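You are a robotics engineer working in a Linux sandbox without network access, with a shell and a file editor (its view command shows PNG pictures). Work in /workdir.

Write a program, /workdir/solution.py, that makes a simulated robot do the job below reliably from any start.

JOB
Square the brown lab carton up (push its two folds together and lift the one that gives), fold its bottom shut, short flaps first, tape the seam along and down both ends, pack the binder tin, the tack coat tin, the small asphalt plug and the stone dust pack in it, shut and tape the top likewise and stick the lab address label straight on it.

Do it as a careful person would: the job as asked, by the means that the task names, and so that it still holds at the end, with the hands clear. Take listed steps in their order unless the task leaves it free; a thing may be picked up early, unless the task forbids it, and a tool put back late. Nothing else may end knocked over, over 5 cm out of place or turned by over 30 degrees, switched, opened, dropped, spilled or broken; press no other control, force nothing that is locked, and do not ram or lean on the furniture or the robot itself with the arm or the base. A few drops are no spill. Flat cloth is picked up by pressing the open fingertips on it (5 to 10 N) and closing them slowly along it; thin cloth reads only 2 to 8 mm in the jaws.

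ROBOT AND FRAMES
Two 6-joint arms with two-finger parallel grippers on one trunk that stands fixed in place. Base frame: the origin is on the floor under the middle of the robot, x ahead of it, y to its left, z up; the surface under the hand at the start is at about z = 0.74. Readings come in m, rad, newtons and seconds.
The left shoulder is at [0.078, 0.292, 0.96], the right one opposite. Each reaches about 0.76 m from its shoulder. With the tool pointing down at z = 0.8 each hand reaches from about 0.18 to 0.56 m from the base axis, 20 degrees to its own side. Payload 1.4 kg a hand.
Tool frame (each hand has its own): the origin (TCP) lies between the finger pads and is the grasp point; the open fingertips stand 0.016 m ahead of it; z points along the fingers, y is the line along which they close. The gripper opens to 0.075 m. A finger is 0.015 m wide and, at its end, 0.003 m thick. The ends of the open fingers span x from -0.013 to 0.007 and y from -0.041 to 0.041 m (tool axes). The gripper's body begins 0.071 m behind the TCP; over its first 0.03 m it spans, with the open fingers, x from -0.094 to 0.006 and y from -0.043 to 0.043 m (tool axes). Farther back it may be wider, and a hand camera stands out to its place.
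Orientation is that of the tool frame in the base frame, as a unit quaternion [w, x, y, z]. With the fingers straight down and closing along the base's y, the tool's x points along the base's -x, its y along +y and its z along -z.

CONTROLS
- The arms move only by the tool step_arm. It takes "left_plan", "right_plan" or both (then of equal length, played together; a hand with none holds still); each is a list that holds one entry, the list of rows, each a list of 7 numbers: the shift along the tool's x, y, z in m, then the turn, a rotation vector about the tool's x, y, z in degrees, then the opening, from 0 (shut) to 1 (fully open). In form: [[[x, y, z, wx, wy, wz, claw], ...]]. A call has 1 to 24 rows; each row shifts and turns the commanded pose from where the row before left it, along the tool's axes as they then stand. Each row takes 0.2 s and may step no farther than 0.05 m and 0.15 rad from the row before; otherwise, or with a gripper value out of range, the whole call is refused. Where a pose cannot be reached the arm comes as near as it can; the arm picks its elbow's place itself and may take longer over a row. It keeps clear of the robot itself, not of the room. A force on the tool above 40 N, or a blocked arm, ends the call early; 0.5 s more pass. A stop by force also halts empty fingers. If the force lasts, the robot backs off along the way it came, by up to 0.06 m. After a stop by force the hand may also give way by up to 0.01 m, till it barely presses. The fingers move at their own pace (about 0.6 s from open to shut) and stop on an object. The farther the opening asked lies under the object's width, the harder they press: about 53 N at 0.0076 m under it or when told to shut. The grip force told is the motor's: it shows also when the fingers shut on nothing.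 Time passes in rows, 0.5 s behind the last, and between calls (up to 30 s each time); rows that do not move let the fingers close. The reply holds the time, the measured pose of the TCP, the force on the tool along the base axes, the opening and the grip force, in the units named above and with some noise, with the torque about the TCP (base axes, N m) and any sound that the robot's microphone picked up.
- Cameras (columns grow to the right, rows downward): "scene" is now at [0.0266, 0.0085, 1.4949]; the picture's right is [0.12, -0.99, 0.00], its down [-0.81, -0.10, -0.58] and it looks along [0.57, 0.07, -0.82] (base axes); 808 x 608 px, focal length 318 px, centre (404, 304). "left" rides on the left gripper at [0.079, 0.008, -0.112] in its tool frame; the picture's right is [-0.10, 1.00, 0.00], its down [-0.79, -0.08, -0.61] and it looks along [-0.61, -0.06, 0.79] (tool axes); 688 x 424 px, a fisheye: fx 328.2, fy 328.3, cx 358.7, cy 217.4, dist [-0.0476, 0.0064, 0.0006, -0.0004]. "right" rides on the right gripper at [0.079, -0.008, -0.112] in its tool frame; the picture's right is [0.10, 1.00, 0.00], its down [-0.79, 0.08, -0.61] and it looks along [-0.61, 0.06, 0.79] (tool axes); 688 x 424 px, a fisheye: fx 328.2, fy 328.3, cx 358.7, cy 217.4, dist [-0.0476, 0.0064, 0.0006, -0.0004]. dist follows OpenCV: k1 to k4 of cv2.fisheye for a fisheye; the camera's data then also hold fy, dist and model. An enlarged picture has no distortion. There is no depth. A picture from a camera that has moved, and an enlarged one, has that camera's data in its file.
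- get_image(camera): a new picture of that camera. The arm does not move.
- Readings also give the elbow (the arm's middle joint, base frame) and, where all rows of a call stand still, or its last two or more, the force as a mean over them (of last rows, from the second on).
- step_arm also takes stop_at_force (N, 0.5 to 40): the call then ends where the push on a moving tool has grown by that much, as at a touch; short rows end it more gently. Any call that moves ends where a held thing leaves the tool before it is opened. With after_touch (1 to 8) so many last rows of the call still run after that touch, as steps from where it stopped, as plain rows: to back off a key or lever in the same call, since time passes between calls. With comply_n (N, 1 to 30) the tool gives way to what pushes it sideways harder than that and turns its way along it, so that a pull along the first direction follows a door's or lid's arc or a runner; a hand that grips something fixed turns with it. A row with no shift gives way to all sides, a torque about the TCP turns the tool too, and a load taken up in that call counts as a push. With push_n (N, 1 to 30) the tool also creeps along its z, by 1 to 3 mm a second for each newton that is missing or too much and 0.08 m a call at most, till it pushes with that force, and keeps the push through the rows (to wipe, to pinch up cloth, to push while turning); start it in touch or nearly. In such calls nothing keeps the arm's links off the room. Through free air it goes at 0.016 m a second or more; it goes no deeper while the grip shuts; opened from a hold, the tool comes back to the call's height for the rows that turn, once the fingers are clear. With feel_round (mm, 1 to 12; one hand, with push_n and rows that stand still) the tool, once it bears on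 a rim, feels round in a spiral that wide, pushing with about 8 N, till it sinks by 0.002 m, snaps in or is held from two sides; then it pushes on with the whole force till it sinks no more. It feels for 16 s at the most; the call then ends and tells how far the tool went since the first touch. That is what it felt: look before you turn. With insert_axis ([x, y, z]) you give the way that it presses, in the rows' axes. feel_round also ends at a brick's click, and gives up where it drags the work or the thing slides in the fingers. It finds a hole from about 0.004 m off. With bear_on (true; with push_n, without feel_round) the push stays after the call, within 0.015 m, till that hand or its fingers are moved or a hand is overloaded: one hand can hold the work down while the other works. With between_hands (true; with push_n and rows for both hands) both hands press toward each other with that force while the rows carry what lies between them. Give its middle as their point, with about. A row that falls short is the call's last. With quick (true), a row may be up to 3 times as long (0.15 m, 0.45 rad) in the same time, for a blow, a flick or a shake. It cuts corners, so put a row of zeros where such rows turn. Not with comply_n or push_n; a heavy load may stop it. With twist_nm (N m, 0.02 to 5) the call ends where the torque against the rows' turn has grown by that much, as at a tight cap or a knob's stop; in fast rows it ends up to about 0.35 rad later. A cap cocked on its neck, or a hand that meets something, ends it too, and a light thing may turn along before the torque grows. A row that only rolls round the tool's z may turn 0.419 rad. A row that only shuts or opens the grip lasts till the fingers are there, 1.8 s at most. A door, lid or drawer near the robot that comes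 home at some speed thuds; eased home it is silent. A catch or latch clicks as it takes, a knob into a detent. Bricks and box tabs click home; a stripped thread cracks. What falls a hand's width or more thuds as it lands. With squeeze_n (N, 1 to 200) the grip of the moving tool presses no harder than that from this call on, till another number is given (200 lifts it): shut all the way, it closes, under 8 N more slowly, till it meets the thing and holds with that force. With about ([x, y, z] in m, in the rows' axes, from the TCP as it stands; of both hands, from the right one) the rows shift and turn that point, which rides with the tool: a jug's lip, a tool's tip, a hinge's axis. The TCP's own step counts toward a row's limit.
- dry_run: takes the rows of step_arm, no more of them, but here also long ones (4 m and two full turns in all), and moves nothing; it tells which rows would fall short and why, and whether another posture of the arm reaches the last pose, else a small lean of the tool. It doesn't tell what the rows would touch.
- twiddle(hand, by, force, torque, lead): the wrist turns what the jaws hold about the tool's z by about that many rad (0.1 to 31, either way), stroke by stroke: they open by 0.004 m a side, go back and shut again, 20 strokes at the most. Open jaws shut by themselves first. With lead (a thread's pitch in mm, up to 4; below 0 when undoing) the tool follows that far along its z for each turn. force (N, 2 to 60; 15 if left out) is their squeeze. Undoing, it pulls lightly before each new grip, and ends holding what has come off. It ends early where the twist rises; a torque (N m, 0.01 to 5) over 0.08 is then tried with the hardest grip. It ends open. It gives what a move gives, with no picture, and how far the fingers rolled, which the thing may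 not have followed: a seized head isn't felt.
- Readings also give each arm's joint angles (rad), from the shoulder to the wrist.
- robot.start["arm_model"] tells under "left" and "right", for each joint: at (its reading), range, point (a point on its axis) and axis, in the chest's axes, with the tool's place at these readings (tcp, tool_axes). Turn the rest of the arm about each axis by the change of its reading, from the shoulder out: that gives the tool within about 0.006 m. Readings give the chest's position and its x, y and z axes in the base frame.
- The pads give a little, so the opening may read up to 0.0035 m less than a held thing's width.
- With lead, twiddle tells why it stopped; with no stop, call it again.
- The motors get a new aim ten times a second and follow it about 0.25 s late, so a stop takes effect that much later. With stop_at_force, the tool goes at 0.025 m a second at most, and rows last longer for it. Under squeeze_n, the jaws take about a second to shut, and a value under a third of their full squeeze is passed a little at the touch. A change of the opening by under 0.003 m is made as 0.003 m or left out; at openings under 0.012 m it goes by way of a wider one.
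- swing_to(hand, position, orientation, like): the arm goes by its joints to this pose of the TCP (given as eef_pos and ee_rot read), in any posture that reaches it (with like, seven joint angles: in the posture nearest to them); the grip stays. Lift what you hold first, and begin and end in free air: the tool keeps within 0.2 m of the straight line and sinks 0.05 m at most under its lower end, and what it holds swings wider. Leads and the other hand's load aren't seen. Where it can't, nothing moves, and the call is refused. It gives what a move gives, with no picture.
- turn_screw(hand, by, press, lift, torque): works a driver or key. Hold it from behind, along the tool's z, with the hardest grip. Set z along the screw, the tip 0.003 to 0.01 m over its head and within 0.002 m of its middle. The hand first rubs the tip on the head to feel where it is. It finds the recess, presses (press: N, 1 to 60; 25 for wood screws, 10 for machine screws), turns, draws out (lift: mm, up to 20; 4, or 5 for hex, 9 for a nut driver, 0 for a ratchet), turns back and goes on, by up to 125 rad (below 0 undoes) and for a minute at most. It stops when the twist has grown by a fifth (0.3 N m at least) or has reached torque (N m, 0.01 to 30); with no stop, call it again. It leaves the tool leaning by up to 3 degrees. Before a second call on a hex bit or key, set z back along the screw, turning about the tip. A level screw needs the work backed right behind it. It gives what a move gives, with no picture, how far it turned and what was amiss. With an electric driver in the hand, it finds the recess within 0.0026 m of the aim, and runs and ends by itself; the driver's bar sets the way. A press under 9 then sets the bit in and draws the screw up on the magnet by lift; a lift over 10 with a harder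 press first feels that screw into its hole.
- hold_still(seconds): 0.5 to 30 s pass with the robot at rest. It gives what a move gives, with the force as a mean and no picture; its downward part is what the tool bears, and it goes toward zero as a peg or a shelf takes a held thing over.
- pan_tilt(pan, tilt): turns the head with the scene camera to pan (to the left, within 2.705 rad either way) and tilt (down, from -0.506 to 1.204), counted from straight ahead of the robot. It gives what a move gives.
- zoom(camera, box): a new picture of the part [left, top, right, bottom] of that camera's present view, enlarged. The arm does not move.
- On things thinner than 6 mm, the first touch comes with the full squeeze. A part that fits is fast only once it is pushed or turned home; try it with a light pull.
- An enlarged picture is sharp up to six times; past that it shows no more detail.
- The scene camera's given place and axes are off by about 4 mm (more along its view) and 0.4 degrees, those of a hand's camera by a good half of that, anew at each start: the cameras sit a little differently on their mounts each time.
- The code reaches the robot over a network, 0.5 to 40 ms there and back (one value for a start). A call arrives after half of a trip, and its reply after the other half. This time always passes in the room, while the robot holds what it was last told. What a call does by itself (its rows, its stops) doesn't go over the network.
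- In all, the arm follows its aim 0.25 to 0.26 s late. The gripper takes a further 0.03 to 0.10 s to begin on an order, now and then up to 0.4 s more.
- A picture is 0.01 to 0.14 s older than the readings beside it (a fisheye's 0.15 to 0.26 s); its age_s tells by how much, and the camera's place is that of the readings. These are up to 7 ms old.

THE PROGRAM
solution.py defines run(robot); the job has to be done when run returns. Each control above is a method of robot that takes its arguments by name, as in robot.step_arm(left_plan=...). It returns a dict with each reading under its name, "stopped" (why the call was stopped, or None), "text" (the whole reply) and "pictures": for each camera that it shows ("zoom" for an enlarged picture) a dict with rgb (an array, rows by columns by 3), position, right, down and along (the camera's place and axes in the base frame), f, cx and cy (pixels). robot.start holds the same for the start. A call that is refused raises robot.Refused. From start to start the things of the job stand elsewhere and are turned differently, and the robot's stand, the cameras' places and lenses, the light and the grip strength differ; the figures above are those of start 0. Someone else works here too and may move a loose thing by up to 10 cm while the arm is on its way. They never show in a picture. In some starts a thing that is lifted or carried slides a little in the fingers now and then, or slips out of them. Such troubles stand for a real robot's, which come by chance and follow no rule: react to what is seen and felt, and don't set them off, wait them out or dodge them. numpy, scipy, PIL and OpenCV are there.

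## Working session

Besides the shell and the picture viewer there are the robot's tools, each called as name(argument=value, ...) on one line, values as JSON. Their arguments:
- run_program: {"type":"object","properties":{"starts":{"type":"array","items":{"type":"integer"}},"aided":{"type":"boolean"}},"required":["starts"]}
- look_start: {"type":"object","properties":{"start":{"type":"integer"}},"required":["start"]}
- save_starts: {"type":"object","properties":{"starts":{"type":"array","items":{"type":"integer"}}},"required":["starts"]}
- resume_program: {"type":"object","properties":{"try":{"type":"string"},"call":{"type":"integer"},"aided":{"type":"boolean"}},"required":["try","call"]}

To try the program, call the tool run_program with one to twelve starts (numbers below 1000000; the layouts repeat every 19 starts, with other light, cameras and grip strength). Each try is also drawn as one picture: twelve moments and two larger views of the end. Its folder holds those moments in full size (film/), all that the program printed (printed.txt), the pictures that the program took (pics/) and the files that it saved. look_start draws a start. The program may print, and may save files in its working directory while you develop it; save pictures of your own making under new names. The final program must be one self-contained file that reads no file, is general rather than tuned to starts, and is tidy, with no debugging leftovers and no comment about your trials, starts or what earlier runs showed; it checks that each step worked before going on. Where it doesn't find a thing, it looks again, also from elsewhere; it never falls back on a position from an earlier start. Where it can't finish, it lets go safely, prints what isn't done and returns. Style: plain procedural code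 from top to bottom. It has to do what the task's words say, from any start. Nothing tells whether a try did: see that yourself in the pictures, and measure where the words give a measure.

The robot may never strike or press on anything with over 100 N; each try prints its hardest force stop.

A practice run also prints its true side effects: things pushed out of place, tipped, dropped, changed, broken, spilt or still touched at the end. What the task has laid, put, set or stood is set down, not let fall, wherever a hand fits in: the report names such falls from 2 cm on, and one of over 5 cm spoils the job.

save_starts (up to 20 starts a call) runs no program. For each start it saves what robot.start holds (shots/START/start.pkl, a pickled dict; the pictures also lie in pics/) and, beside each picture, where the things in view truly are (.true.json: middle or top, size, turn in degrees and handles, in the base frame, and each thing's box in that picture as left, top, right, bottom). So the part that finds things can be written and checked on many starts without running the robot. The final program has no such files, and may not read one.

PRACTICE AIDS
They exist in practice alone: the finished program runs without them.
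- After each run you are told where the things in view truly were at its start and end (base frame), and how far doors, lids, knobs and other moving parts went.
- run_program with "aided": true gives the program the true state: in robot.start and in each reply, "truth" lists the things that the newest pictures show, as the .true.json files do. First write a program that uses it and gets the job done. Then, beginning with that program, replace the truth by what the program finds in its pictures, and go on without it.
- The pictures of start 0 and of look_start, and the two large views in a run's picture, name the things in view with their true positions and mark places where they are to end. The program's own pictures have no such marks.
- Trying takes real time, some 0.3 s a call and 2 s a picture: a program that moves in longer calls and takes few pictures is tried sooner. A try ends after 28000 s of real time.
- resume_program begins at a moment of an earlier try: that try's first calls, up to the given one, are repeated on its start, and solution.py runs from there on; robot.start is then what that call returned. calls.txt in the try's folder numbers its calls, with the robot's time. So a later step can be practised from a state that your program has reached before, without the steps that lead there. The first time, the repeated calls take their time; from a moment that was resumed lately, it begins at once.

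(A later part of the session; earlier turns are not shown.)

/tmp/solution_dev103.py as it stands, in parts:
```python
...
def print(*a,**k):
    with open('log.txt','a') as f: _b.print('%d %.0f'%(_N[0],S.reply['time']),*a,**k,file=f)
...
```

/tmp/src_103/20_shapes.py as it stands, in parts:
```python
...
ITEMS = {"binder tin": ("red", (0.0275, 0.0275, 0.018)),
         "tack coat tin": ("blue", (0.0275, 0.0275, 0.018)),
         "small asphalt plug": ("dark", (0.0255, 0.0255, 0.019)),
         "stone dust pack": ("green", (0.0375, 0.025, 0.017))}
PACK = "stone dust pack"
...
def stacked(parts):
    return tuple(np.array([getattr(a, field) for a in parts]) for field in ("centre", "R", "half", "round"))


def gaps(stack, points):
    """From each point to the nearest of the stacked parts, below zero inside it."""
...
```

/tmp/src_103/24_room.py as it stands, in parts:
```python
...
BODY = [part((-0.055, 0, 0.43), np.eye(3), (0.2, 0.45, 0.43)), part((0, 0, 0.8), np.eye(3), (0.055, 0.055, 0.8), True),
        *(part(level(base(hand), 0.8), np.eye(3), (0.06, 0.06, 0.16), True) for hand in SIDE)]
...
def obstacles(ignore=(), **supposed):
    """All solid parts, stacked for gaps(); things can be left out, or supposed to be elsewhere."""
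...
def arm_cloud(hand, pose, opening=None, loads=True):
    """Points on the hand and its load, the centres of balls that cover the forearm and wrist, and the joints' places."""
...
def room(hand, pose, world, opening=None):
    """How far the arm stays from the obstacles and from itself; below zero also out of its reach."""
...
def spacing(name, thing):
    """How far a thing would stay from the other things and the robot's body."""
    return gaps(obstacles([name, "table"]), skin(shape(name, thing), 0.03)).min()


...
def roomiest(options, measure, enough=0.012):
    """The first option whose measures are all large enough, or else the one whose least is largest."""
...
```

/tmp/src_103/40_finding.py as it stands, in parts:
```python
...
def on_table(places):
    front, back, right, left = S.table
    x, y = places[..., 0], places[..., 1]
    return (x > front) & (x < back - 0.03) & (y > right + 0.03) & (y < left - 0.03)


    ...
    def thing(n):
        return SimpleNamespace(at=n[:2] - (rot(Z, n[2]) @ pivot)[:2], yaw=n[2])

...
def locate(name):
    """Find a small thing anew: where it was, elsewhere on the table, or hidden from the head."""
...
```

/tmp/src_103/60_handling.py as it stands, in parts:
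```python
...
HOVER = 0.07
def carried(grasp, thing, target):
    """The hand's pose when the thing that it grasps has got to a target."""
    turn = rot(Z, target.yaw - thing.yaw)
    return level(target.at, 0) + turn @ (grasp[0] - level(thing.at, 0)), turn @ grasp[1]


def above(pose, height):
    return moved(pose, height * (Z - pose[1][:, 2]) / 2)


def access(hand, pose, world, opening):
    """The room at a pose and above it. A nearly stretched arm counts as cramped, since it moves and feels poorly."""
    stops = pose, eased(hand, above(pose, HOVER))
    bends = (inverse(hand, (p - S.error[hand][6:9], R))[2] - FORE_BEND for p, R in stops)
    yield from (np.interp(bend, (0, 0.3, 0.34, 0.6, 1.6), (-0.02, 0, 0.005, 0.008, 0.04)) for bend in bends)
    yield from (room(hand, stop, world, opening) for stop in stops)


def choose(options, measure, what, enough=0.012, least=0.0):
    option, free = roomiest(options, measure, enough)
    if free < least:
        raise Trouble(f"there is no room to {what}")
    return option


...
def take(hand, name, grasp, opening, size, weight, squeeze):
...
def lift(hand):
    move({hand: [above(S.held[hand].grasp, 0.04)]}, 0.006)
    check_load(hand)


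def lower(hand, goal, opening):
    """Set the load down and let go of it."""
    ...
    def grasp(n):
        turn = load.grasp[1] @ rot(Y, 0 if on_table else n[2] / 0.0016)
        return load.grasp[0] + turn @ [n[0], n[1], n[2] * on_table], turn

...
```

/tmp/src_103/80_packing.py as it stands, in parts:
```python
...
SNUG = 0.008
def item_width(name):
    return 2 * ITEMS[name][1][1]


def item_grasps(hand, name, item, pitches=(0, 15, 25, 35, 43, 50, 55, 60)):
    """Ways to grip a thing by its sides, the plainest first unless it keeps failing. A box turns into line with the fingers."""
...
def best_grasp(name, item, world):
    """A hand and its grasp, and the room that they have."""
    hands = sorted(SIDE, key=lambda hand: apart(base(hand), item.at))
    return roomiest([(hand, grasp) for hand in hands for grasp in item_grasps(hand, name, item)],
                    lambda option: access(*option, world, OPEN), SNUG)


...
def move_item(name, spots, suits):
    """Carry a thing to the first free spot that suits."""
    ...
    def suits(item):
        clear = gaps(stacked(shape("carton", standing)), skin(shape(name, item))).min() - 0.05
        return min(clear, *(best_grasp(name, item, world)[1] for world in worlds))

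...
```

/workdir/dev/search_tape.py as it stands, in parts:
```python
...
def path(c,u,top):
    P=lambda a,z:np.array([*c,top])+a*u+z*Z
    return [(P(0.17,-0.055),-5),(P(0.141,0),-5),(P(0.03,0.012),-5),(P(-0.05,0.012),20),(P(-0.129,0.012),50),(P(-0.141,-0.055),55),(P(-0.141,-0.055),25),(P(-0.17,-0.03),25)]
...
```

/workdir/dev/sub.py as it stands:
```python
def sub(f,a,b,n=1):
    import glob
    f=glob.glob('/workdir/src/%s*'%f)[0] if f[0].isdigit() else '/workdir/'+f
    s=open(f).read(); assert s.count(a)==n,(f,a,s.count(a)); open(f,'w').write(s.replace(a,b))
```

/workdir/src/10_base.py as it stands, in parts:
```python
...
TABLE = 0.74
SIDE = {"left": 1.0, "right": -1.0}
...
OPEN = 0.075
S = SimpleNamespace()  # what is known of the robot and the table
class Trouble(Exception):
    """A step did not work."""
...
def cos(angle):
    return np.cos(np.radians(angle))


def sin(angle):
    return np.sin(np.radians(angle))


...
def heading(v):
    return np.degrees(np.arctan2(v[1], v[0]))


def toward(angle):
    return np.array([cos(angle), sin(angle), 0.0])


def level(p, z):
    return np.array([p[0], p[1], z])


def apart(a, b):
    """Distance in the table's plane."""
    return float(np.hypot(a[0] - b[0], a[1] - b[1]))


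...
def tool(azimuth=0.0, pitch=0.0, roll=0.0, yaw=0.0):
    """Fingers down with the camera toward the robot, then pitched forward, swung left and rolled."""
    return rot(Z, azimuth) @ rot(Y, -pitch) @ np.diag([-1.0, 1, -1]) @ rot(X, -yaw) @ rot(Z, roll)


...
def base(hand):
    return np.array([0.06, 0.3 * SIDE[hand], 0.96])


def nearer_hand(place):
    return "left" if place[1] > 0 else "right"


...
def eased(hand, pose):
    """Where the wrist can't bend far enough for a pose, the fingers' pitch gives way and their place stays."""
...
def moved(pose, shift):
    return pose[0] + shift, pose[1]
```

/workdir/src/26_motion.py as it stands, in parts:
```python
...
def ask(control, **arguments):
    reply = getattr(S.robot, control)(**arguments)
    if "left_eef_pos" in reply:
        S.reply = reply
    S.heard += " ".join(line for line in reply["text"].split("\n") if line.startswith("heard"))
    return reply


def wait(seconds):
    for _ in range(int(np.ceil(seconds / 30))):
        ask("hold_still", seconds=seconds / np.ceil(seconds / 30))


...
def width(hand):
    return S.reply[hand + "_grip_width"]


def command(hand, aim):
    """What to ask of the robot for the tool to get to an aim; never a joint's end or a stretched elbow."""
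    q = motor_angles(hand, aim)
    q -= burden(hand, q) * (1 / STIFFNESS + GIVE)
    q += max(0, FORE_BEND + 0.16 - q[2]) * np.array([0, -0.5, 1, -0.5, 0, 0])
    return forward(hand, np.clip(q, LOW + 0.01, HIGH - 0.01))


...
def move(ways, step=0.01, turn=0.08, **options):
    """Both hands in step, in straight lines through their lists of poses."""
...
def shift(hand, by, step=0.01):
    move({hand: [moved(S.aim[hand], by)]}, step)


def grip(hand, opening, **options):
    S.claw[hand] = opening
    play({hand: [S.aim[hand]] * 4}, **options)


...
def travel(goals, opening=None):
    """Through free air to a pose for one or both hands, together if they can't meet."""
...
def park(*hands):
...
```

```bash
cd /workdir; cat > /tmp/e2.py <<'EOF'
import sys; sys.path.insert(0,'/workdir/dev')
from sub import sub
sub('60',"def take(hand, name, grasp, opening, size, weight, squeeze):","def take(hand, name, grasp, opening, sizes, weight, squeeze):")
sub('60',"    if abs(width(hand) - size) > 0.006:","    if min(abs(width(hand) - size) for size in sizes) > 0.006:")
sub('60','GUN_OPENING, 0.022, 4.9, 200)','GUN_OPENING, [0.022], 4.9, 200)')
sub('80','''def packing_grasp(name, item, world):
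    """The right hand's grasp from straight above, and its room. The robot keeps its fingers well off its body."""
    def measures(grasp):
        yield from access("right", grasp, world, OPEN)
        yield gaps(stacked(BODY), arm_cloud("right", command("right", grasp), OPEN)[0]).min() - 0.018
    return roomiest(item_grasps("right", name, item, [0]), measures, 2 * SNUG)


def take_item(hand, name, grasp):
    take(hand, name, grasp, OPEN, item_width(name), 1.2, 18)
    lift(hand)
''','''def off_body(hand, pose):
    """How far the commanded hand stays from the robot's body. The robot refuses to come very near it."""
    return gaps(stacked(BODY), arm_cloud(hand, command(hand, pose), OPEN)[0]).min()


def packing_grasp(name, item, world):
    """The right hand's grasp from straight above, and its room."""
    def measures(grasp):
        yield from access("right", grasp, world, OPEN)
        yield off_body("right", grasp) - 0.018
    return roomiest(item_grasps("right", name, item, [0]), measures, 2 * SNUG)


def stand_up(hand, slant=50):
    """The hand holds a thing by its top and base. Set down on its edge at a slant, it tips back upright."""
    load, world = S.held[hand], obstacles(["table"])
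    _, radius, half = ITEMS[load.name][1]
    middle = load.grasp[1].T @ (level(load.thing.at, TABLE + radius) - load.grasp[0])

    def goal(target, roll):
        R = tool(target.yaw + roll, slant, roll)
        return level(target.at, TABLE + radius * cos(slant) + half * sin(slant)) - R @ middle, R

    def measures(option):
        yield spacing(load.name, option[0]) - 0.04
        yield from access(hand, goal(*option), world, OPEN)

    spots = [(base(hand) + reach * toward(azimuth))[:2] for reach, azimuth in product((0.42, 0.47, 0.52), range(-40, 41, 5))]
    options = [(SimpleNamespace(at=spot, yaw=heading(spot - base(hand)[:2]) - roll), roll)
               for spot in sorted(spots, key=lambda spot: apart(spot, load.thing.at)) for roll in (90, -90)
               if all(on_table(spot + np.array([[-0.08, -0.08], [0.08, 0.08]])))]
    target, roll = choose(options, measures, f"stand the {load.name} up")
    travel({hand: above(goal(target, roll), HOVER)})
    lower(hand, goal(target, roll), 2 * half + 0.01)
    S.things[load.name] = target
    shift(hand, -HOVER * S.aim[hand][1][:, 2], 0.005)


def take_item(hand, name, grasp):
    """After a mishap the thing may lie on its side, which its width in the fingers tells."""
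    take(hand, name, grasp, OPEN, [item_width(name)] + [2 * ITEMS[name][1][2]] * (S.failures > 0), 1.2, 18)
    lift(hand)
    if S.held[hand].width < item_width(name) - 0.006:
        stand_up(hand)
        raise Trouble(f"the {name} lay on its side and has been stood up")
''')
sub('80','''        yield from access(hand, carried(grasp, item, target), world, OPEN)
        yield suits(target)''','''        yield from access(hand, carried(grasp, item, target), world, OPEN)
        yield off_body(hand, carried(grasp, item, target)) - 0.015
        yield suits(target)''')
EOF
python3 /tmp/e2.py; grep -n "take(" src/*; cat dev/mockall.sh; cat dev/build.sh; cat runs/105_start237/printed.txt; sed -n '500,560p' runs/105_start237/calls.txt | cut -c1-110
```

```text
src/60_handling.py:61:def take(hand, name, grasp, opening, sizes, weight, squeeze):
src/60_handling.py:190:    take("right", "gun", grasp, GUN_OPENING, [0.022], 4.9, 200)
src/80_packing.py:71:    take(hand, name, grasp, OPEN, [item_width(name)] + [2 * ITEMS[name][1][2]] * (S.failures > 0), 1.2, 18)
#!/bin/bash
cd /workdir
(python3 dev/mock2.py $@ 0 1 2 3 4 5 6 7 8 > /tmp/m1.txt 2>&1 & python3 dev/mock2.py $@ 9 10 11 12 13 14 15 16 17 18 > /tmp/m2.txt 2>&1; wait); cat /tmp/m1.txt /tmp/m2.txt | grep -v '^  *File\|^     \|^$' | cut -c1-330
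#!/bin/bash
# build.sh        -> self-contained solution.py
# build.sh dev X  -> the same with dev/harness.py appended (X = python lines to add)
cd /workdir; cat src/[0-9]*.py > solution.py
if [ "$1" = dev ]; then { echo; echo "$2"; cat dev/harness.py; } >> solution.py; fi
python3 -m py_compile solution.py && wc -l solution.py
pack: the move was stopped: stopped in row 6 (right hand): the held thing left the tool; the commanded pose is now the measured one
withdraw: the small asphalt plug slipped out of the fingers
pack: the small asphalt plug was not gripped
pack: the small asphalt plug was not gripped
pack: the small asphalt plug was not gripped
pack: the small asphalt plug was not gripped
pack: the small asphalt plug was not gripped
pack: the small asphalt plug was not gripped
pack: the small asphalt plug was not gripped
Not done: pack the small asphalt plug; fold its top shut; tape its top; stick the label on it; put the tape gun back
500 848.4 s step_arm
501 850.5 s step_arm
502 851.6 s step_arm
503 852.4 s step_arm
504 853.7 s step_arm
505 854.6 s step_arm
506 856.1 s step_arm
507 857.6 s step_arm
508 860.6 s step_arm
509 861.3 s swing_to
510 861.3 s get_image
511 861.6 s zoom
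512 861.6 s zoom
513 864.9 s step_arm
514 865.9 s hold_still
515 865.9 s get_image
516 867.1 s step_arm
517 867.8 s step_arm
518 869.7 s step_arm
519 870.4 s step_arm
520 873.4 s step_arm
521 874.7 s hold_still
522 877.3 s step_arm
523 879.2 s step_arm
524 880.0 s swing_to
525 880.7 s swing_to
526 883.5 s step_arm
527 884.2 s swing_to
528 884.2 s get_image
529 884.5 s zoom
530 884.5 s zoom
531 884.6 s get_image
532 884.9 s zoom
533 884.9 s zoom
534 888.0 s step_arm
535 889.0 s hold_still
536 889.0 s get_image
537 890.2 s step_arm
538 890.9 s step_arm
539 892.8 s step_arm
540 896.5 s step_arm
541 897.8 s hold_still
542 899.4 s step_arm
543 901.7 s step_arm
544 904.6 s step_arm
545 905.4 s swing_to
546 905.4 s get_image
547 905.5 s zoom
548 905.6 s get_image
549 905.8 s zoom
550 905.9 s zoom
551 908.9 s step_arm
552 909.9 s hold_still
553 910.0 s get_image
554 911.1 s step_arm
555 911.8 s step_arm
556 913.8 s step_arm
557 914.5 s step_arm
558 915.2 s step_arm
559 919.1 s step_arm
560 920.4 s hold_still
```

```bash
cd /workdir; cat > /tmp/e3.py <<'EOF'
import sys; sys.path.insert(0,'/workdir/dev')
from sub import sub
sub('80',"R = tool(target.yaw + roll, slant, roll)","R = tool(target.yaw - 90, slant, roll)")
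sub('80',"yaw=heading(spot - base(hand)[:2]) - roll), roll)","yaw=heading(spot - base(hand)[:2]) + 90), roll)")
EOF
python3 /tmp/e3.py
cat > /tmp/tiptest.py <<'EOF'
def _names():
    return sorted(ITEMS, key=lambda n: -best_grasp(n, S.things[n], obstacles([n]))[1] + 0.01*min(apart(S.things[n].at, base(h)) for h in SIDE))
def tip_it(k):
    if k==0: S.order=_names()
    name=S.order[k]; item=locate(name); world=obstacles([name])
    (hand,grasp),free=best_grasp(name,item,world)
    take_item(hand,name,grasp)
    axis=grasp[1].T@Z
    opts=[]
    for reach,az,roll,pitch in product((0.5,0.55,0.45),range(-40,41,5),(90,-90),(80,70)):
        at=(base(hand)+reach*toward(az))[:2]
        if all(on_table(at+np.array([[-0.15,-0.15],[0.15,0.15]]))): opts.append((at,(level(at,TABLE+0.05),tool(az,pitch,roll))))
    def m(o):
        yield spacing(name,SimpleNamespace(at=o[0],yaw=0))-0.07
        yield room(hand,o[1],obstacles(['table']),OPEN)
    at,goal=choose(opts,m,'tip')
    print('tipping',name,hand,'axis z',(goal[1]@axis)[2])
    travel({hand:moved(goal,0.07*Z)}); move({hand:[goal]},0.006)
    grip(hand,OPEN); S.held[hand]=None; wait(1); S.things[name]=SimpleNamespace(at=at,yaw=0.0)
    shift(hand,-0.07*goal[1][:,2]+0.03*Z); park(); wait(3); ask('get_image',camera='scene'); print('  now',_TRUTH[name])
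def move_it(k):
    name=S.order[k]; locate(name); print('  now',_TRUTH[name])
    spots=product(np.arange(0.3,0.66,0.05),np.r_[-0.55:0.56:0.06])
    move_item(name,sorted(spots,key=lambda s:abs(apart(s,S.things[name].at)-0.1)),lambda t:1.0)
    park(); ask('get_image',camera='scene'); print('  now',_TRUTH[name])
ONLY=[0,1,2]+[(f'{f} {k}',f,k) for k in (0,1,2) for f in ('tip_it','move_it')]
EOF
dev/build.sh dev "$(cat /tmp/tiptest.py)"
```

```text
2538 solution.py
```

run_program(starts=[239,237,244,216], aided=true)

```text
start 239: the program ran to its end; ended at 277 s after 234 calls; force stops 0; side effects: none; picture: runs/107_start239/film.png
truly, at the start (base frame, m): brown lab carton middle [0.421, 0.185, 0.742], turned -111.0 degrees; binder tin middle [0.319, 0.402, 0.758], turned 87.0 degrees; brown lab carton inside top [0.379, 0.201, 0.828], turned -111.0 degrees; tack coat tin middle [0.723, -0.347, 0.758], turned -122.0 degrees; small asphalt plug middle [0.7, -0.252, 0.759], turned 38.0 degrees; stone dust pack middle [0.633, 0.569, 0.757], turned 8.0 degrees; lab address label middle [0.429, 0.453, 0.815], turned -57.0 degrees; brown lab carton right bottom flap middle [0.262, 0.02, 0.745], turned to -0.0 degrees (shut 90.0, open 0.0); brown lab carton back bottom flap middle [0.273, 0.059, 0.752], turned to 0.0 degrees (shut 90.0, open 0.0); brown lab carton back wall middle [0.361, 0.026, 0.752], turned to 178.0 degrees (shut 90.0, open 0.0); brown lab carton back top flap middle [0.448, -0.007, 0.752], turned to 0.0 degrees (shut 90.0, open 0.0); brown lab carton front bottom flap middle [0.333, 0.218, 0.742], turned to 0.0 degrees (shut 90.0, open 0.0); red tape gun middle [0.407, -0.206, 0.769], turned 10.0 degrees; label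 feeder middle [0.451, 0.467, 0.777], turned -57.0 degrees; brown lab carton left bottom flap middle [0.351, 0.254, 0.749], turned to 0.0 degrees (shut 90.0, open 0.0); brown lab carton left wall middle [0.435, 0.223, 0.749], turned to 2.0 degrees (shut 90.0, open 0.0)
truly, at the end (base frame, m): brown lab carton middle [0.421, 0.185, 0.742], turned -111.0 degrees; binder tin middle [0.324, 0.413, 0.758], turned 89.0 degrees; brown lab carton inside top [0.379, 0.201, 0.828], turned -111.0 degrees; tack coat tin middle [0.723, -0.347, 0.758], turned -122.0 degrees; small asphalt plug middle [0.7, -0.252, 0.759], turned 38.0 degrees; stone dust pack middle [0.633, 0.569, 0.757], turned 8.0 degrees; lab address label middle [0.429, 0.453, 0.815], turned -57.0 degrees; label feeder middle [0.451, 0.467, 0.777], turned -57.0 degrees; brown lab carton left bottom flap middle [0.351, 0.254, 0.749], turned to 0.0 degrees (shut 90.0, open 0.0)
truly, parts that move: brown lab carton right bottom flap turns from 90 (shut) to 0 (open) degrees: -0 at the start, -0 to -0 on the way, -0 at the end; brown lab carton back bottom flap turns from 90 (shut) to 0 (open) degrees: 0 at the start, 0 to 0 on the way, 0 at the end; brown lab carton back wall turns from 90 (shut) to 0 (open) degrees: 178 at the start, 178 to 178 on the way, 178 at the end; brown lab carton back top flap turns from 90 (shut) to 0 (open) degrees: 0 at the start, 0 to 0 on the way, 0 at the end; brown lab carton front bottom flap turns from 90 (shut) to 0 (open) degrees: 0 at the start, 0 to 0 on the way, 0 at the end; brown lab carton left bottom flap turns from 90 (shut) to 0 (open) degrees: 0 at the start, 0 to 0 on the way, 0 at the end; brown lab carton left wall turns from 90 (shut) to 0 (open) degrees: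 2 at the start, 2 to 2 on the way, 2 at the end; brown lab carton left top flap turns from 90 (shut) to 0 (open) degrees: 0 at the start, 0 to 0 on the way, 0 at the end
FAILED tip_it 0

start 237: the program ran to its end; ended at 451 s after 351 calls; force stops 0; side effects: none; picture: runs/107_start237/film.png
truly, at the start (base frame, m): binder tin middle [0.692, 0.063, 0.758], turned -178.0 degrees; brown lab carton inside top [0.415, 0.135, 0.828], turned -90.0 degrees; tack coat tin middle [0.658, -0.103, 0.758], turned 163.0 degrees; small asphalt plug middle [0.718, -0.337, 0.759], turned -10.0 degrees; stone dust pack middle [0.635, 0.306, 0.757], turned -151.0 degrees; lab address label middle [0.455, 0.38, 0.815], turned -90.0 degrees; brown lab carton left bottom flap middle [0.37, 0.175, 0.749], turned to 0.0 degrees (shut 90.0, open 0.0); brown lab carton front bottom flap middle [0.366, 0.135, 0.742], turned to 0.0 degrees (shut 90.0, open 0.0); brown lab carton left wall middle [0.46, 0.175, 0.749], turned to 2.0 degrees (shut 90.0, open 0.0); label feeder middle [0.481, 0.38, 0.777], turned -90.0 degrees; red tape gun middle [0.466, -0.271, 0.769], turned 10.0 degrees; brown lab carton left top flap middle [0.55, 0.175, 0.749], turned to 0.0 degrees (shut 90.0, open 0.0); brown lab carton front top flap middle [0.554, 0.135, 0.742], turned to 0.0 degrees (shut 90.0, open 0.0); brown lab carton back bottom flap middle [0.366, -0.035, 0.752], turned to 0.0 degrees (shut 90.0, open 0.0); brown lab carton back wall middle [0.46, -0.035, 0.752], turned to 178.0 degrees (shut 90.0, open 0.0); brown lab carton right bottom flap middle [0.37, -0.075, 0.745], turned to -0.0 degrees (shut 90.0, open 0.0)
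truly, at the end (base frame, m): binder tin middle [0.692, 0.063, 0.758], turned -178.0 degrees; brown lab carton inside top [0.415, 0.135, 0.828], turned -90.0 degrees; tack coat tin middle [0.562, -0.491, 0.758], turned 46.0 degrees; small asphalt plug middle [0.701, -0.338, 0.759], turned -6.0 degrees; stone dust pack middle [0.365, 0.529, 0.757], turned -74.0 degrees; lab address label middle [0.455, 0.38, 0.815], turned -90.0 degrees; label feeder middle [0.481, 0.38, 0.777], turned -90.0 degrees
truly, parts that move: brown lab carton left bottom flap turns from 90 (shut) to 0 (open) degrees: 0 at the start, 0 to 0 on the way, 0 at the end; brown lab carton front bottom flap turns from 90 (shut) to 0 (open) degrees: 0 at the start, 0 to 0 on the way, 0 at the end; brown lab carton left wall turns from 90 (shut) to 0 (open) degrees: 2 at the start, 2 to 2 on the way, 2 at the end; brown lab carton left top flap turns from 90 (shut) to 0 (open) degrees: 0 at the start, 0 to 0 on the way, 0 at the end; brown lab carton front top flap turns from 90 (shut) to 0 (open) degrees: 0 at the start, 0 to 0 on the way, 0 at the end; brown lab carton back bottom flap turns from 90 (shut) to 0 (open) degrees: 0 at the start, 0 to 0 on the way, 0 at the end; brown lab carton back wall turns from 90 (shut) to 0 (open) degrees: 178 at the start, 178 to 178 on the way, 178 at the end; brown lab carton right bottom flap turns from 90 (shut) to 0 (open) degrees: -0 at the start, -0 to -0 on the way, -0 at the end
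FAILED tip_it 2

start 244: the program ran to its end; ended at 306 s after 250 calls; force stops 0; side effects: none; picture: runs/107_start244/film.png
truly, at the start (base frame, m): binder tin middle [0.312, 0.409, 0.758], turned 113.0 degrees; brown lab carton inside top [0.365, 0.135, 0.828], turned -90.0 degrees; tack coat tin middle [0.579, -0.419, 0.758], turned -116.0 degrees; small asphalt plug middle [0.667, -0.263, 0.759], turned -162.0 degrees; stone dust pack middle [0.609, 0.333, 0.757], turned -176.0 degrees; lab address label middle [0.405, 0.38, 0.815], turned -90.0 degrees; brown lab carton back bottom flap middle [0.316, -0.035, 0.752], turned to 0.0 degrees (shut 90.0, open 0.0); brown lab carton left bottom flap middle [0.32, 0.175, 0.749], turned to 0.0 degrees (shut 90.0, open 0.0); brown lab carton back wall middle [0.41, -0.035, 0.752], turned to 178.0 degrees (shut 90.0, open 0.0); brown lab carton front bottom flap middle [0.316, 0.135, 0.742], turned to 0.0 degrees (shut 90.0, open 0.0); brown lab carton left wall middle [0.41, 0.175, 0.749], turned to 2.0 degrees (shut 90.0, open 0.0); label feeder middle [0.431, 0.38, 0.777], turned -90.0 degrees; brown lab carton left top flap middle [0.5, 0.175, 0.749], turned to 0.0 degrees (shut 90.0, open 0.0); brown lab carton back top flap middle [0.504, -0.035, 0.752], turned to 0.0 degrees (shut 90.0, open 0.0); brown lab carton front top flap middle [0.504, 0.135, 0.742], turned to 0.0 degrees (shut 90.0, open 0.0); red tape gun middle [0.416, -0.271, 0.769], turned 10.0 degrees
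truly, at the end (base frame, m): brown lab carton middle [0.41, 0.135, 0.742], turned -90.0 degrees; binder tin middle [0.317, 0.412, 0.758], turned 114.0 degrees; brown lab carton inside top [0.365, 0.135, 0.828], turned -90.0 degrees; tack coat tin middle [0.579, -0.419, 0.758], turned -116.0 degrees; small asphalt plug middle [0.668, -0.262, 0.759], turned -162.0 degrees; stone dust pack middle [0.609, 0.333, 0.757], turned -176.0 degrees; lab address label middle [0.405, 0.38, 0.815], turned -90.0 degrees; label feeder middle [0.431, 0.38, 0.777], turned -90.0 degrees; red tape gun middle [0.416, -0.271, 0.769], turned 10.0 degrees
truly, parts that move: brown lab carton back bottom flap turns from 90 (shut) to 0 (open) degrees: 0 at the start, 0 to 0 on the way, 0 at the end; brown lab carton left bottom flap turns from 90 (shut) to 0 (open) degrees: 0 at the start, 0 to 0 on the way, 0 at the end; brown lab carton back wall turns from 90 (shut) to 0 (open) degrees: 178 at the start, 178 to 178 on the way, 178 at the end; brown lab carton front bottom flap turns from 90 (shut) to 0 (open) degrees: 0 at the start, 0 to 0 on the way, 0 at the end; brown lab carton left wall turns from 90 (shut) to 0 (open) degrees: 2 at the start, 2 to 2 on the way, 2 at the end; brown lab carton left top flap turns from 90 (shut) to 0 (open) degrees: 0 at the start, 0 to 0 on the way, 0 at the end; brown lab carton back top flap turns from 90 (shut) to 0 (open) degrees: 0 at the start, 0 to 0 on the way, 0 at the end; brown lab carton front top flap turns from 90 (shut) to 0 (open) degrees: 0 at the start, 0 to 0 on the way, 0 at the end
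FAILED tip_it 0

start 216: the program ran to its end; ended at 568 s after 432 calls; force stops 0; side effects: none; picture: runs/107_start216/film.png
truly, at the start (base frame, m): brown lab carton middle [0.359, 0.018, 0.742], turned -74.0 degrees; binder tin middle [0.655, 0.188, 0.758], turned -65.0 degrees; brown lab carton inside top [0.316, 0.006, 0.828], turned -74.0 degrees; tack coat tin middle [0.535, -0.553, 0.758], turned 60.0 degrees; small asphalt plug middle [0.681, -0.452, 0.759], turned 163.0 degrees; stone dust pack middle [0.707, 0.271, 0.757], turned 6.0 degrees; lab address label middle [0.426, 0.268, 0.815], turned -97.0 degrees; red tape gun middle [0.426, -0.363, 0.769], turned 9.0 degrees; label feeder middle [0.451, 0.265, 0.777], turned -97.0 degrees; brown lab carton right bottom flap middle [0.33, -0.209, 0.745], turned to -0.0 degrees (shut 90.0, open 0.0); brown lab carton back bottom flap middle [0.315, -0.171, 0.752], turned to 0.0 degrees (shut 90.0, open 0.0); brown lab carton right wall middle [0.417, -0.184, 0.745], turned to 2.0 degrees (shut 90.0, open 0.0); brown lab carton back wall middle [0.406, -0.146, 0.752], turned to 178.0 degrees (shut 90.0, open 0.0)
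truly, at the end (base frame, m): binder tin middle [0.726, 0.188, 0.758], turned -59.0 degrees; brown lab carton inside top [0.316, 0.006, 0.828], turned -74.0 degrees; tack coat tin middle [0.514, -0.494, 0.758], turned -36.0 degrees; small asphalt plug middle [0.68, -0.452, 0.759], turned 163.0 degrees; stone dust pack middle [0.707, 0.271, 0.757], turned 6.0 degrees; lab address label middle [0.426, 0.268, 0.815], turned -97.0 degrees; red tape gun middle [0.426, -0.363, 0.769], turned 9.0 degrees; label feeder middle [0.451, 0.265, 0.777], turned -97.0 degrees
truly, parts that move: brown lab carton right bottom flap turns from 90 (shut) to 0 (open) degrees: -0 at the start, -0 to -0 on the way, -0 at the end; brown lab carton back bottom flap turns from 90 (shut) to 0 (open) degrees: 0 at the start, 0 to 0 on the way, 0 at the end; brown lab carton right wall turns from 90 (shut) to 0 (open) degrees: 2 at the start, 2 to 2 on the way, 2 at the end; brown lab carton back wall turns from 90 (shut) to 0 (open) degrees: 178 at the start, 178 to 178 on the way, 178 at the end; brown lab carton left top flap turns from 90 (shut) to 0 (open) degrees: 0 at the start, 0 to 0 on the way, 0 at the end; brown lab carton front top flap turns from 90 (shut) to 0 (open) degrees: 0 at the start, 0 to 0 on the way, 0 at the end; brown lab carton back top flap turns from 90 (shut) to 0 (open) degrees: 0 at the start, 0 to 0 on the way, 0 at the end; brown lab carton left wall turns from 90 (shut) to 0 (open) degrees: 2 at the start, 2 to 2 on the way, 2 at the end
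FAILED tip_it 1
```

```bash
cd /workdir; for s in 239 237 244 216; do echo "#### $s"; grep -v "seen scene" runs/107_start$s/log.txt | cut -c1-230 | grep -v "no room to tip" | awk '!s[substr($0,index($0,$3))]++' | head -48; done
```

```text
#### 239
3 3 == step 0 look at the table cpu 1
9 8   carton lying [0.396 0.107] -110.6 fold 2.0 share 0.99 wall - bot 0,-,-,- top -,-,-,-
15 8 == step 1 calibrate the arms cpu 2
61 65 solved 19 [-0.2 -1.  -1.6  1.1  7.1  1.2] (array([-0.6, -1. ,  0.2,  0.3,  2.3,  0.1]), array([ 1., -1., -2., -3., -2.,  2.,  4.,  2.,  1.])) (array([ 0.2, -0.4,  0.2, -0.2, -0.4, -1.9]), array([ 3.,  3., -1., -1., -1.,  1.,
61 65 == step 2 find the things cpu 8
64 65   carton lying [0.389 0.106] -110.5 fold 2.0 share 0.98 wall - bot 0,-,-,0 top -,-,-,-
70 65   gauge 0.10 [-3.   2.1] [[1.0, 3.0], [0.0, -3.0], [1.0, -1.0], [-0.0, 2.0], [-2.0, 2.0], [-1.0, -3.0]]
70 65 == step 53 tip_it 0 cpu 10
75 75   seen left binder tin err [2.3 3.4]  share 0.95 vis 1.00
95 99   seen left binder tin err [2.2 3.1]  share 0.95 vis 1.00
114 124   seen left binder tin err [1.7 3.5]  share 0.95 vis 1.00
135 150   seen left binder tin err [1.1 3.7]  share 0.63 vis 0.94
155 175   seen left binder tin err [3.2 2. ]  share 0.94 vis 1.00
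180 205   seen left binder tin err [1.5 6.1]  share 0.95 vis 0.97
200 231   seen left binder tin err [1.6 6.6]  share 0.96 vis 0.97
220 256   seen left binder tin err [1.7 6.2]  share 0.95 vis 0.99
234 277 FAILED tip_it 0
#### 237
3 2 == step 0 look at the table cpu 1
9 6   carton lying [0.454 0.055] -89.9 fold 2.0 share 0.98 wall - bot -,-,-,- top -,-,-,-
16 6 == step 1 calibrate the arms cpu 2
61 55 solved 20 [ 0.  -0.   0.4 -4.3  2.8 -3.3] (array([ 0.3, -0.3, -0. ,  0.3,  0.1, -2.6]), array([-6., -1.,  5., -2., -1.,  3., -1.,  1.,  0.])) (array([ 0.4, -1. ,  0.6,  3.1, -1.5,  1. ]), array([ 7.,  1.,  0., -1., -2.,  1.,
61 55 == step 2 find the things cpu 9
67 62   carton lying [0.451 0.05 ] -89.7 fold 2.0 share 0.98 wall - bot -,-,-,- top -,-,-,-
74 62   gauge -0.12 [-10.5   0.8] [[2.0, 1.0], [1.0, -1.0], [-1.0, -1.0], [0.0, -0.0], [-2.0, 2.0], [-1.0, -1.0]]
74 62 == step 53 tip_it 0 cpu 10
79 70   seen right tack coat tin err [-0.1 -1.7]  share 0.91 vis 1.00
85 80   choose tip [[ 0.543 -0.429] [[ 0.543 -0.429  0.79 ] z[ 0.91 -0.24 -0.34]]] 13
85 80 tipping tack coat tin right axis z 0.2501376978495472
94 102   now {'name': 'tack coat tin', 'centre': [0.591, -0.401, 0.758], 'size': [0.055, 0.055, 0.036], 'yaw': 56.0, 'tilt': 0, 'foot_top_z': [0.74, 0.776], 'n': 94}
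94 102 == step 54 move_it 0 cpu 12
98 102   now {'name': 'tack coat tin', 'centre': [0.591, -0.401, 0.758], 'size': [0.055, 0.055, 0.036], 'yaw': 56.0, 'tilt': 0, 'foot_top_z': [0.74, 0.776], 'n': 98}
98 102   choose put the tack coat tin down (0.55 -0.49 -10) 10
101 107   seen right tack coat tin err [ 3.3 -1.6]  share 0.96 vis 1.00
121 132   now {'name': 'tack coat tin', 'centre': [0.562, -0.491, 0.758], 'size': [0.055, 0.055, 0.036], 'yaw': 46.0, 'tilt': 0, 'foot_top_z': [0.74, 0.776], 'n': 121}
121 132 == step 55 tip_it 1 cpu 13
126 137   seen left stone dust pack err [-2.2  1.9] -0.7 share 0.86 vis 1.00
133 148   choose tip [[0.429 0.558] [[0.429 0.558 0.79 ] z[ 0.77  0.54 -0.34]]] 3
133 148 tipping stone dust pack left axis z 0.30997551921944483
142 169   now {'name': 'stone dust pack', 'centre': [0.479, 0.558, 0.757], 'size': [0.075, 0.05, 0.034], 'yaw': -82.0, 'tilt': 0, 'foot_top_z': [0.74, 0.774], 'n': 142}
142 169 == step 56 move_it 1 cpu 14
145 169   now {'name': 'stone dust pack', 'centre': [0.479, 0.558, 0.757], 'size': [0.075, 0.05, 0.034], 'yaw': -82.0, 'tilt': 0, 'foot_top_z': [0.74, 0.774], 'n': 145}
145 169   choose put the stone dust pack down (0.35 0.53 106) 10
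148 174   seen left stone dust pack err [-4.2  2.3] 0.4 share 0.86 vis 1.00
163 195   now {'name': 'stone dust pack', 'centre': [0.365, 0.529, 0.757], 'size': [0.075, 0.05, 0.034], 'yaw': -74.0, 'tilt': 0, 'foot_top_z': [0.74, 0.774], 'n': 163}
163 195 == step 57 tip_it 2 cpu 16
168 200   seen right small asphalt plug err [-5.1 -0.6]  share 0.97 vis 1.00
193 233   seen right small asphalt plug err [-4.9 -0.7]  share 0.97 vis 1.00
220 267   seen right small asphalt plug err [-4.6 -4.2]  share 0.94 vis 1.00
241 296   seen right small asphalt plug err [-4.8 -3.4]  share 0.94 vis 1.00
251 310   !! stopped stopped in row 1 (right hand): the held thing left the tool; the commanded pose is now the measured one
253 311   !! at [('withdraw', 1339), ('put_down', 1318), ('travel', 646)] ('left', array([0.203, 0.525, 1.035]), [0.3, -0.3, 0.6]) ('right', array([ 0.71 , -0.338,  0.795]), [-4.0, 1.5, 0.6])
254 311 withdraw: the move was stopped: stopped in row 1 (right hand): the held thing left the tool; the commanded pose is now the measured one
254 311 withdraw: the small asphalt plug slipped out of the fingers
263 324   seen right small asphalt plug err [-5.4 -0.1]  share 0.97 vis 1.00
287 358   seen right small asphalt plug err [-5.6 -0.4]  share 0.97 vis 1.00
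311 392   seen right small asphalt plug err [-5.2  0.6]  share 0.97 vis 1.00
335 426   seen right small asphalt plug err [-5.2 -0.2]  share 0.97 vis 1.00
351 452 FAILED tip_it 2
#### 244
3 2 == step 0 look at the table cpu 0
9 8   carton lying [0.415 0.048] -90.2 fold 2.0 share 0.98 wall - bot -,-,-,- top -,-,-,-
15 8 == step 1 calibrate the arms cpu 2
61 61 solved 20 [ 0.3  3.3  1.1 -4.9  9.3 -1.1] (array([ 0.6, -0.6, -0.3,  1.1, -0.8,  4.3]), array([ 3., -6., -3.,  4.,  4., -0., -1., -1., -1.])) (array([-0.1, -0.6, -0.1, -0.6, -0.1,  1.7]), array([-3., -3.,  1.,  0., -1.,  2.,
61 61 == step 2 find the things cpu 8
67 68   carton lying [0.408 0.047] -90.2 fold 2.0 share 0.98 wall - bot -,-,-,- top -,-,-,-
73 68   gauge 0.01 [-3.4 -1.8] [[1.0, 2.0], [1.0, -2.0], [1.0, -1.0], [0.0, 1.0], [-2.0, 2.0], [-1.0, -2.0]]
73 68 == step 53 tip_it 0 cpu 10
78 73   seen left binder tin err [0.7 1.1]  share 0.87 vis 0.66
100 102   seen left binder tin err [0.7 1.5]  share 0.88 vis 0.65
123 132   seen left binder tin err [0.7 1.8]  share 0.89 vis 0.63
147 162   seen left binder tin err [0.6 1.4]  share 0.90 vis 0.63
167 191   seen right small asphalt plug err [-5.3  1.5]  share 0.98 vis 1.00
192 222   seen left binder tin err [0.9 1.4]  share 0.91 vis 0.60
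211 250   seen left binder tin err [1.5 1.6]  share 0.94 vis 0.75
232 279   seen left binder tin err [0.9 2.3]  share 0.94 vis 0.76
250 306 FAILED tip_it 0
#### 216
3 3 == step 0 look at the table cpu 1
9 6   carton lying [ 0.374 -0.062] -73.8 fold 2.0 share 0.98 wall - bot -,-0,-,- top -,-,-,-
15 6 == step 1 calibrate the arms cpu 2
60 56 solved 20 [-1.  -2.   2.4  1.   0.9 -2.7] (array([-0.2, -0.6, -0.5,  1. , -0.1, -2.2]), array([-5.,  3., -2.,  2.,  0., -3., -5., -4., -0.])) (array([ 0.6, -1.2,  1.3,  3.8, -1.2, -3.7]), array([14.,  2., -0., -1.,  1.,  2.,
60 56 == step 2 find the things cpu 8
66 63   carton lying [ 0.373 -0.065] -74.0 fold 2.0 share 0.98 wall - bot -,-,-,- top -,-,-,-
72 63   gauge 0.47 [-11.9   0.4] [[1.0, 2.0], [2.0, -1.0], [-0.0, -2.0], [1.0, 1.0], [-2.0, 3.0], [-2.0, -3.0]]
72 63 == step 53 tip_it 0 cpu 10
77 71   seen left binder tin err [ 2.6 -1.1]  share 0.89 vis 1.00
100 102   seen left binder tin err [ 3.1 -1.9]  share 0.89 vis 1.00
124 134   seen left binder tin err [ 2.8 -1.8]  share 0.89 vis 1.00
149 166   seen right small asphalt plug err [-7.7 -2.4]  share 0.96 vis 1.00
170 195   seen right small asphalt plug err [-7.  -3.4]  share 0.97 vis 1.00
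192 225   seen left binder tin err [ 2.6 -1.6]  share 0.88 vis 1.00
198 238 tip_it: the binder tin was not gripped
208 251   seen right tack coat tin err [0.9 0.5]  share 0.95 vis 1.00
217 263   choose tip [[ 0.493 -0.55 ] [[ 0.493 -0.55   0.79 ] z[ 0.81 -0.47 -0.34]]] 16
217 263 tipping tack coat tin right axis z 0.30997551921944483
226 284   now {'name': 'tack coat tin', 'centre': [0.587, -0.548, 0.758], 'size': [0.055, 0.055, 0.036], 'yaw': -39.0, 'tilt': 0, 'foot_top_z': [0.74, 0.776], 'n': 226}
226 284 == step 54 move_it 0 cpu 17
230 284   now {'name': 'tack coat tin', 'centre': [0.587, -0.548, 0.758], 'size': [0.055, 0.055, 0.036], 'yaw': -39.0, 'tilt': 0, 'foot_top_z': [0.74, 0.776], 'n': 230}
230 284   choose put the tack coat tin down (0.50 -0.49 2) 9
233 289   seen right tack coat tin err [-1.2  0.2]  share 0.93 vis 1.00
252 313   now {'name': 'tack coat tin', 'centre': [0.514, -0.494, 0.758], 'size': [0.055, 0.055, 0.036], 'yaw': -36.0, 'tilt': 0, 'foot_top_z': [0.74, 0.776], 'n': 252}
252 313 == step 55 tip_it 1 cpu 18
257 320   seen left binder tin err [-1.9 -3.4]  share 0.81 vis 1.00
281 352   seen left binder tin err [-0.9 -4.1]  share 0.83 vis 1.00
302 383   seen left binder tin err [-1.1 -3.8]  share 0.82 vis 1.00
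322 414   seen left binder tin err [-1.8 -3.6]  share 0.84 vis 1.00
346 447   seen left binder tin err [-1.3 -3.9]  share 0.83 vis 1.00
371 481   seen left binder tin err [-1.  -3.8]  share 0.81 vis 1.00
396 514   seen left binder tin err [-1.1 -3.3]  share 0.83 vis 1.00
416 544   seen left binder tin err [-0.8 -3.5]  share 0.81 vis 1.00
432 568 FAILED tip_it 1
```

```bash
cd /workdir; cat > /tmp/tiptest.py <<'EOF'
def _plan(name):
    item=S.things[name]; world=obstacles([name]); hand=nearer_hand(item.at)
    grasp,free=roomiest(list(item_grasps(hand,name,item,[55,50,60]))[:9],lambda g:access(hand,g,world,OPEN),0.008)
    if free<0.002: return None
    axis=grasp[1].T@Z; mid=grasp[1].T@(level(item.at,TABLE+0.018)-grasp[0]); p0=np.degrees(np.arccos(-axis[2]))
    opts=[]
    for reach,az,off in product((0.3,0.35,0.4,0.25),range(-70,71,5),(0,30,-30,60,-60)):
        at=(base(hand)+reach*toward(az))[:2]; R=tool(az+off,p0-70)
        if all(on_table(at+np.array([[-0.09,-0.1],[0.1,0.1]]))): opts.append((at,(level(at,TABLE+0.032)-R@mid,R)))
    w=obstacles([name,'table'])
    def m(o):
        yield spacing(name,SimpleNamespace(at=o[0],yaw=0))-0.04
        yield room(hand,o[1],w,OPEN)
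    o,free=roomiest(opts,m,0.03)
    return (hand,grasp,*o) if free>0 else None
def tip_it(k):
    S.done=getattr(S,'done',[])[:k]
    name=next((n for n in list(ITEMS)[::-1 if k!=1 else 1] if n not in S.done and (n!=PACK or k==2) and _plan(n)),None)
    S.done.append(name)
    if not name: return
    locate(name); hand,grasp,at,goal=_plan(name)
    take_item(hand,name,grasp)
    print('tipping',name,hand,at)
    travel({hand:eased(hand,moved(goal,0.05*Z))}); move({hand:[goal]},0.006)
    grip(hand,OPEN); S.held[hand]=None; wait(1); S.things[name]=SimpleNamespace(at=at,yaw=0.0)
    shift(hand,0.07*Z); park(); wait(3); ask('get_image',camera='scene'); print('  now',_TRUTH[name])
def move_it(k):
    name=S.done[k]
    if not name: return
    locate(name); print('  now',_TRUTH[name])
    spots=product(np.arange(0.3,0.66,0.05),np.r_[-0.55:0.56:0.06])
    move_item(name,sorted(spots,key=lambda s:abs(apart(s,S.things[name].at)-0.3)),lambda t:1.0)
    park(); ask('get_image',camera='scene'); print('  now',_TRUTH[name])
ONLY=[0,1,2]+[(f'{f} {k}',f,k) for k in (0,1,2) for f in ('tip_it','move_it')]
TRACE=('stand_up',)
EOF
cat > /tmp/c2.py <<'EOF'
exec(open('/workdir/dev/lib.py').read()); exec(open('/tmp/tiptest.py').read())
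for f in sorted(glob.glob('/workdir/runs/10[37]*/ckpt*.pkl')):
    run=f.split('/')[-2]
    if not f.endswith(('ckpt3.pkl','ckpt53.pkl')): continue
    load(run,int(f.split('ckpt')[1][:-4])); S.failures=0
    print(run,[(n[:6],p and (p[0],p[2].round(2))) for n in ITEMS for p in [_plan(n)]])
EOF
python3 /tmp/c2.py
```

```text
103_start218 [('binder', ('left', array([0.37, 0.56]))), ('tack c', ('right', array([ 0.36, -0.48]))), ('small ', ('right', array([ 0.36, -0.48]))), ('stone ', ('left', array([0.37, 0.56])))]
103_start219 [('binder', None), ('tack c', ('right', array([ 0.32, -0.45]))), ('small ', ('right', array([ 0.32, -0.45]))), ('stone ', ('left', array([0.23, 0.66])))]
103_start222 [('binder', ('left', array([0.21, 0.56]))), ('tack c', ('right', array([ 0.27, -0.51]))), ('small ', ('left', array([0.21, 0.56]))), ('stone ', ('left', array([0.21, 0.56])))]
103_start223 [('binder', ('right', array([ 0.26, -0.59]))), ('tack c', ('right', array([ 0.26, -0.59]))), ('small ', ('right', array([ 0.26, -0.59]))), ('stone ', None)]
103_start224 [('binder', ('left', array([0.29, 0.49]))), ('tack c', ('right', array([ 0.27, -0.51]))), ('small ', ('right', array([ 0.27, -0.51]))), ('stone ', None)]
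103_start225 [('binder', None), ('tack c', ('right', array([ 0.32, -0.45]))), ('small ', ('right', array([ 0.32, -0.45]))), ('stone ', ('left', array([0.31, 0.55])))]
103_start226 [('binder', ('left', array([0.32, 0.45]))), ('tack c', ('right', array([ 0.27, -0.51]))), ('small ', ('left', array([0.32, 0.45]))), ('stone ', ('left', array([0.32, 0.45])))]
103_start227 [('binder', ('left', array([0.32, 0.45]))), ('tack c', ('right', array([ 0.23, -0.55]))), ('small ', ('right', array([ 0.23, -0.55]))), ('stone ', None)]
103_start230 [('binder', ('left', array([0.24, 0.6 ]))), ('tack c', ('right', array([ 0.32, -0.45]))), ('small ', ('left', array([0.26, 0.59]))), ('stone ', ('left', array([0.26, 0.59])))]
103_start231 [('binder', ('left', array([0.32, 0.45]))), ('tack c', ('right', array([ 0.23, -0.55]))), ('small ', ('right', array([ 0.23, -0.55]))), ('stone ', ('left', array([0.32, 0.45])))]
103_start232 [('binder', ('left', array([0.31, 0.47]))), ('tack c', ('right', array([ 0.31, -0.47]))), ('small ', ('left', array([0.31, 0.47]))), ('stone ', None)]
103_start236 [('binder', ('left', array([0.31, 0.47]))), ('tack c', ('right', array([ 0.27, -0.51]))), ('small ', ('right', array([ 0.27, -0.51]))), ('stone ', ('left', array([0.31, 0.47])))]
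107_start216 [('binder', ('left', array([0.33, 0.43]))), ('tack c', ('right', array([ 0.31, -0.55]))), ('small ', ('right', array([ 0.31, -0.55]))), ('stone ', ('left', array([0.33, 0.43])))]
107_start237 [('binder', ('left', array([0.37, 0.56]))), ('tack c', ('right', array([ 0.36, -0.48]))), ('small ', ('right', array([ 0.36, -0.48]))), ('stone ', ('left', array([0.37, 0.56])))]
107_start239 [('binder', ('left', array([0.32, 0.61]))), ('tack c', ('right', array([ 0.32, -0.45]))), ('small ', ('right', array([ 0.32, -0.45]))), ('stone ', None)]
107_start244 [('binder', None), ('tack c', ('right', array([ 0.32, -0.45]))), ('small ', ('right', array([ 0.32, -0.45]))), ('stone ', ('left', array([0.37, 0.56])))]
```

```bash
cd /workdir; dev/build.sh dev "$(cat /tmp/tiptest.py)"
```

```text
2547 solution.py
```

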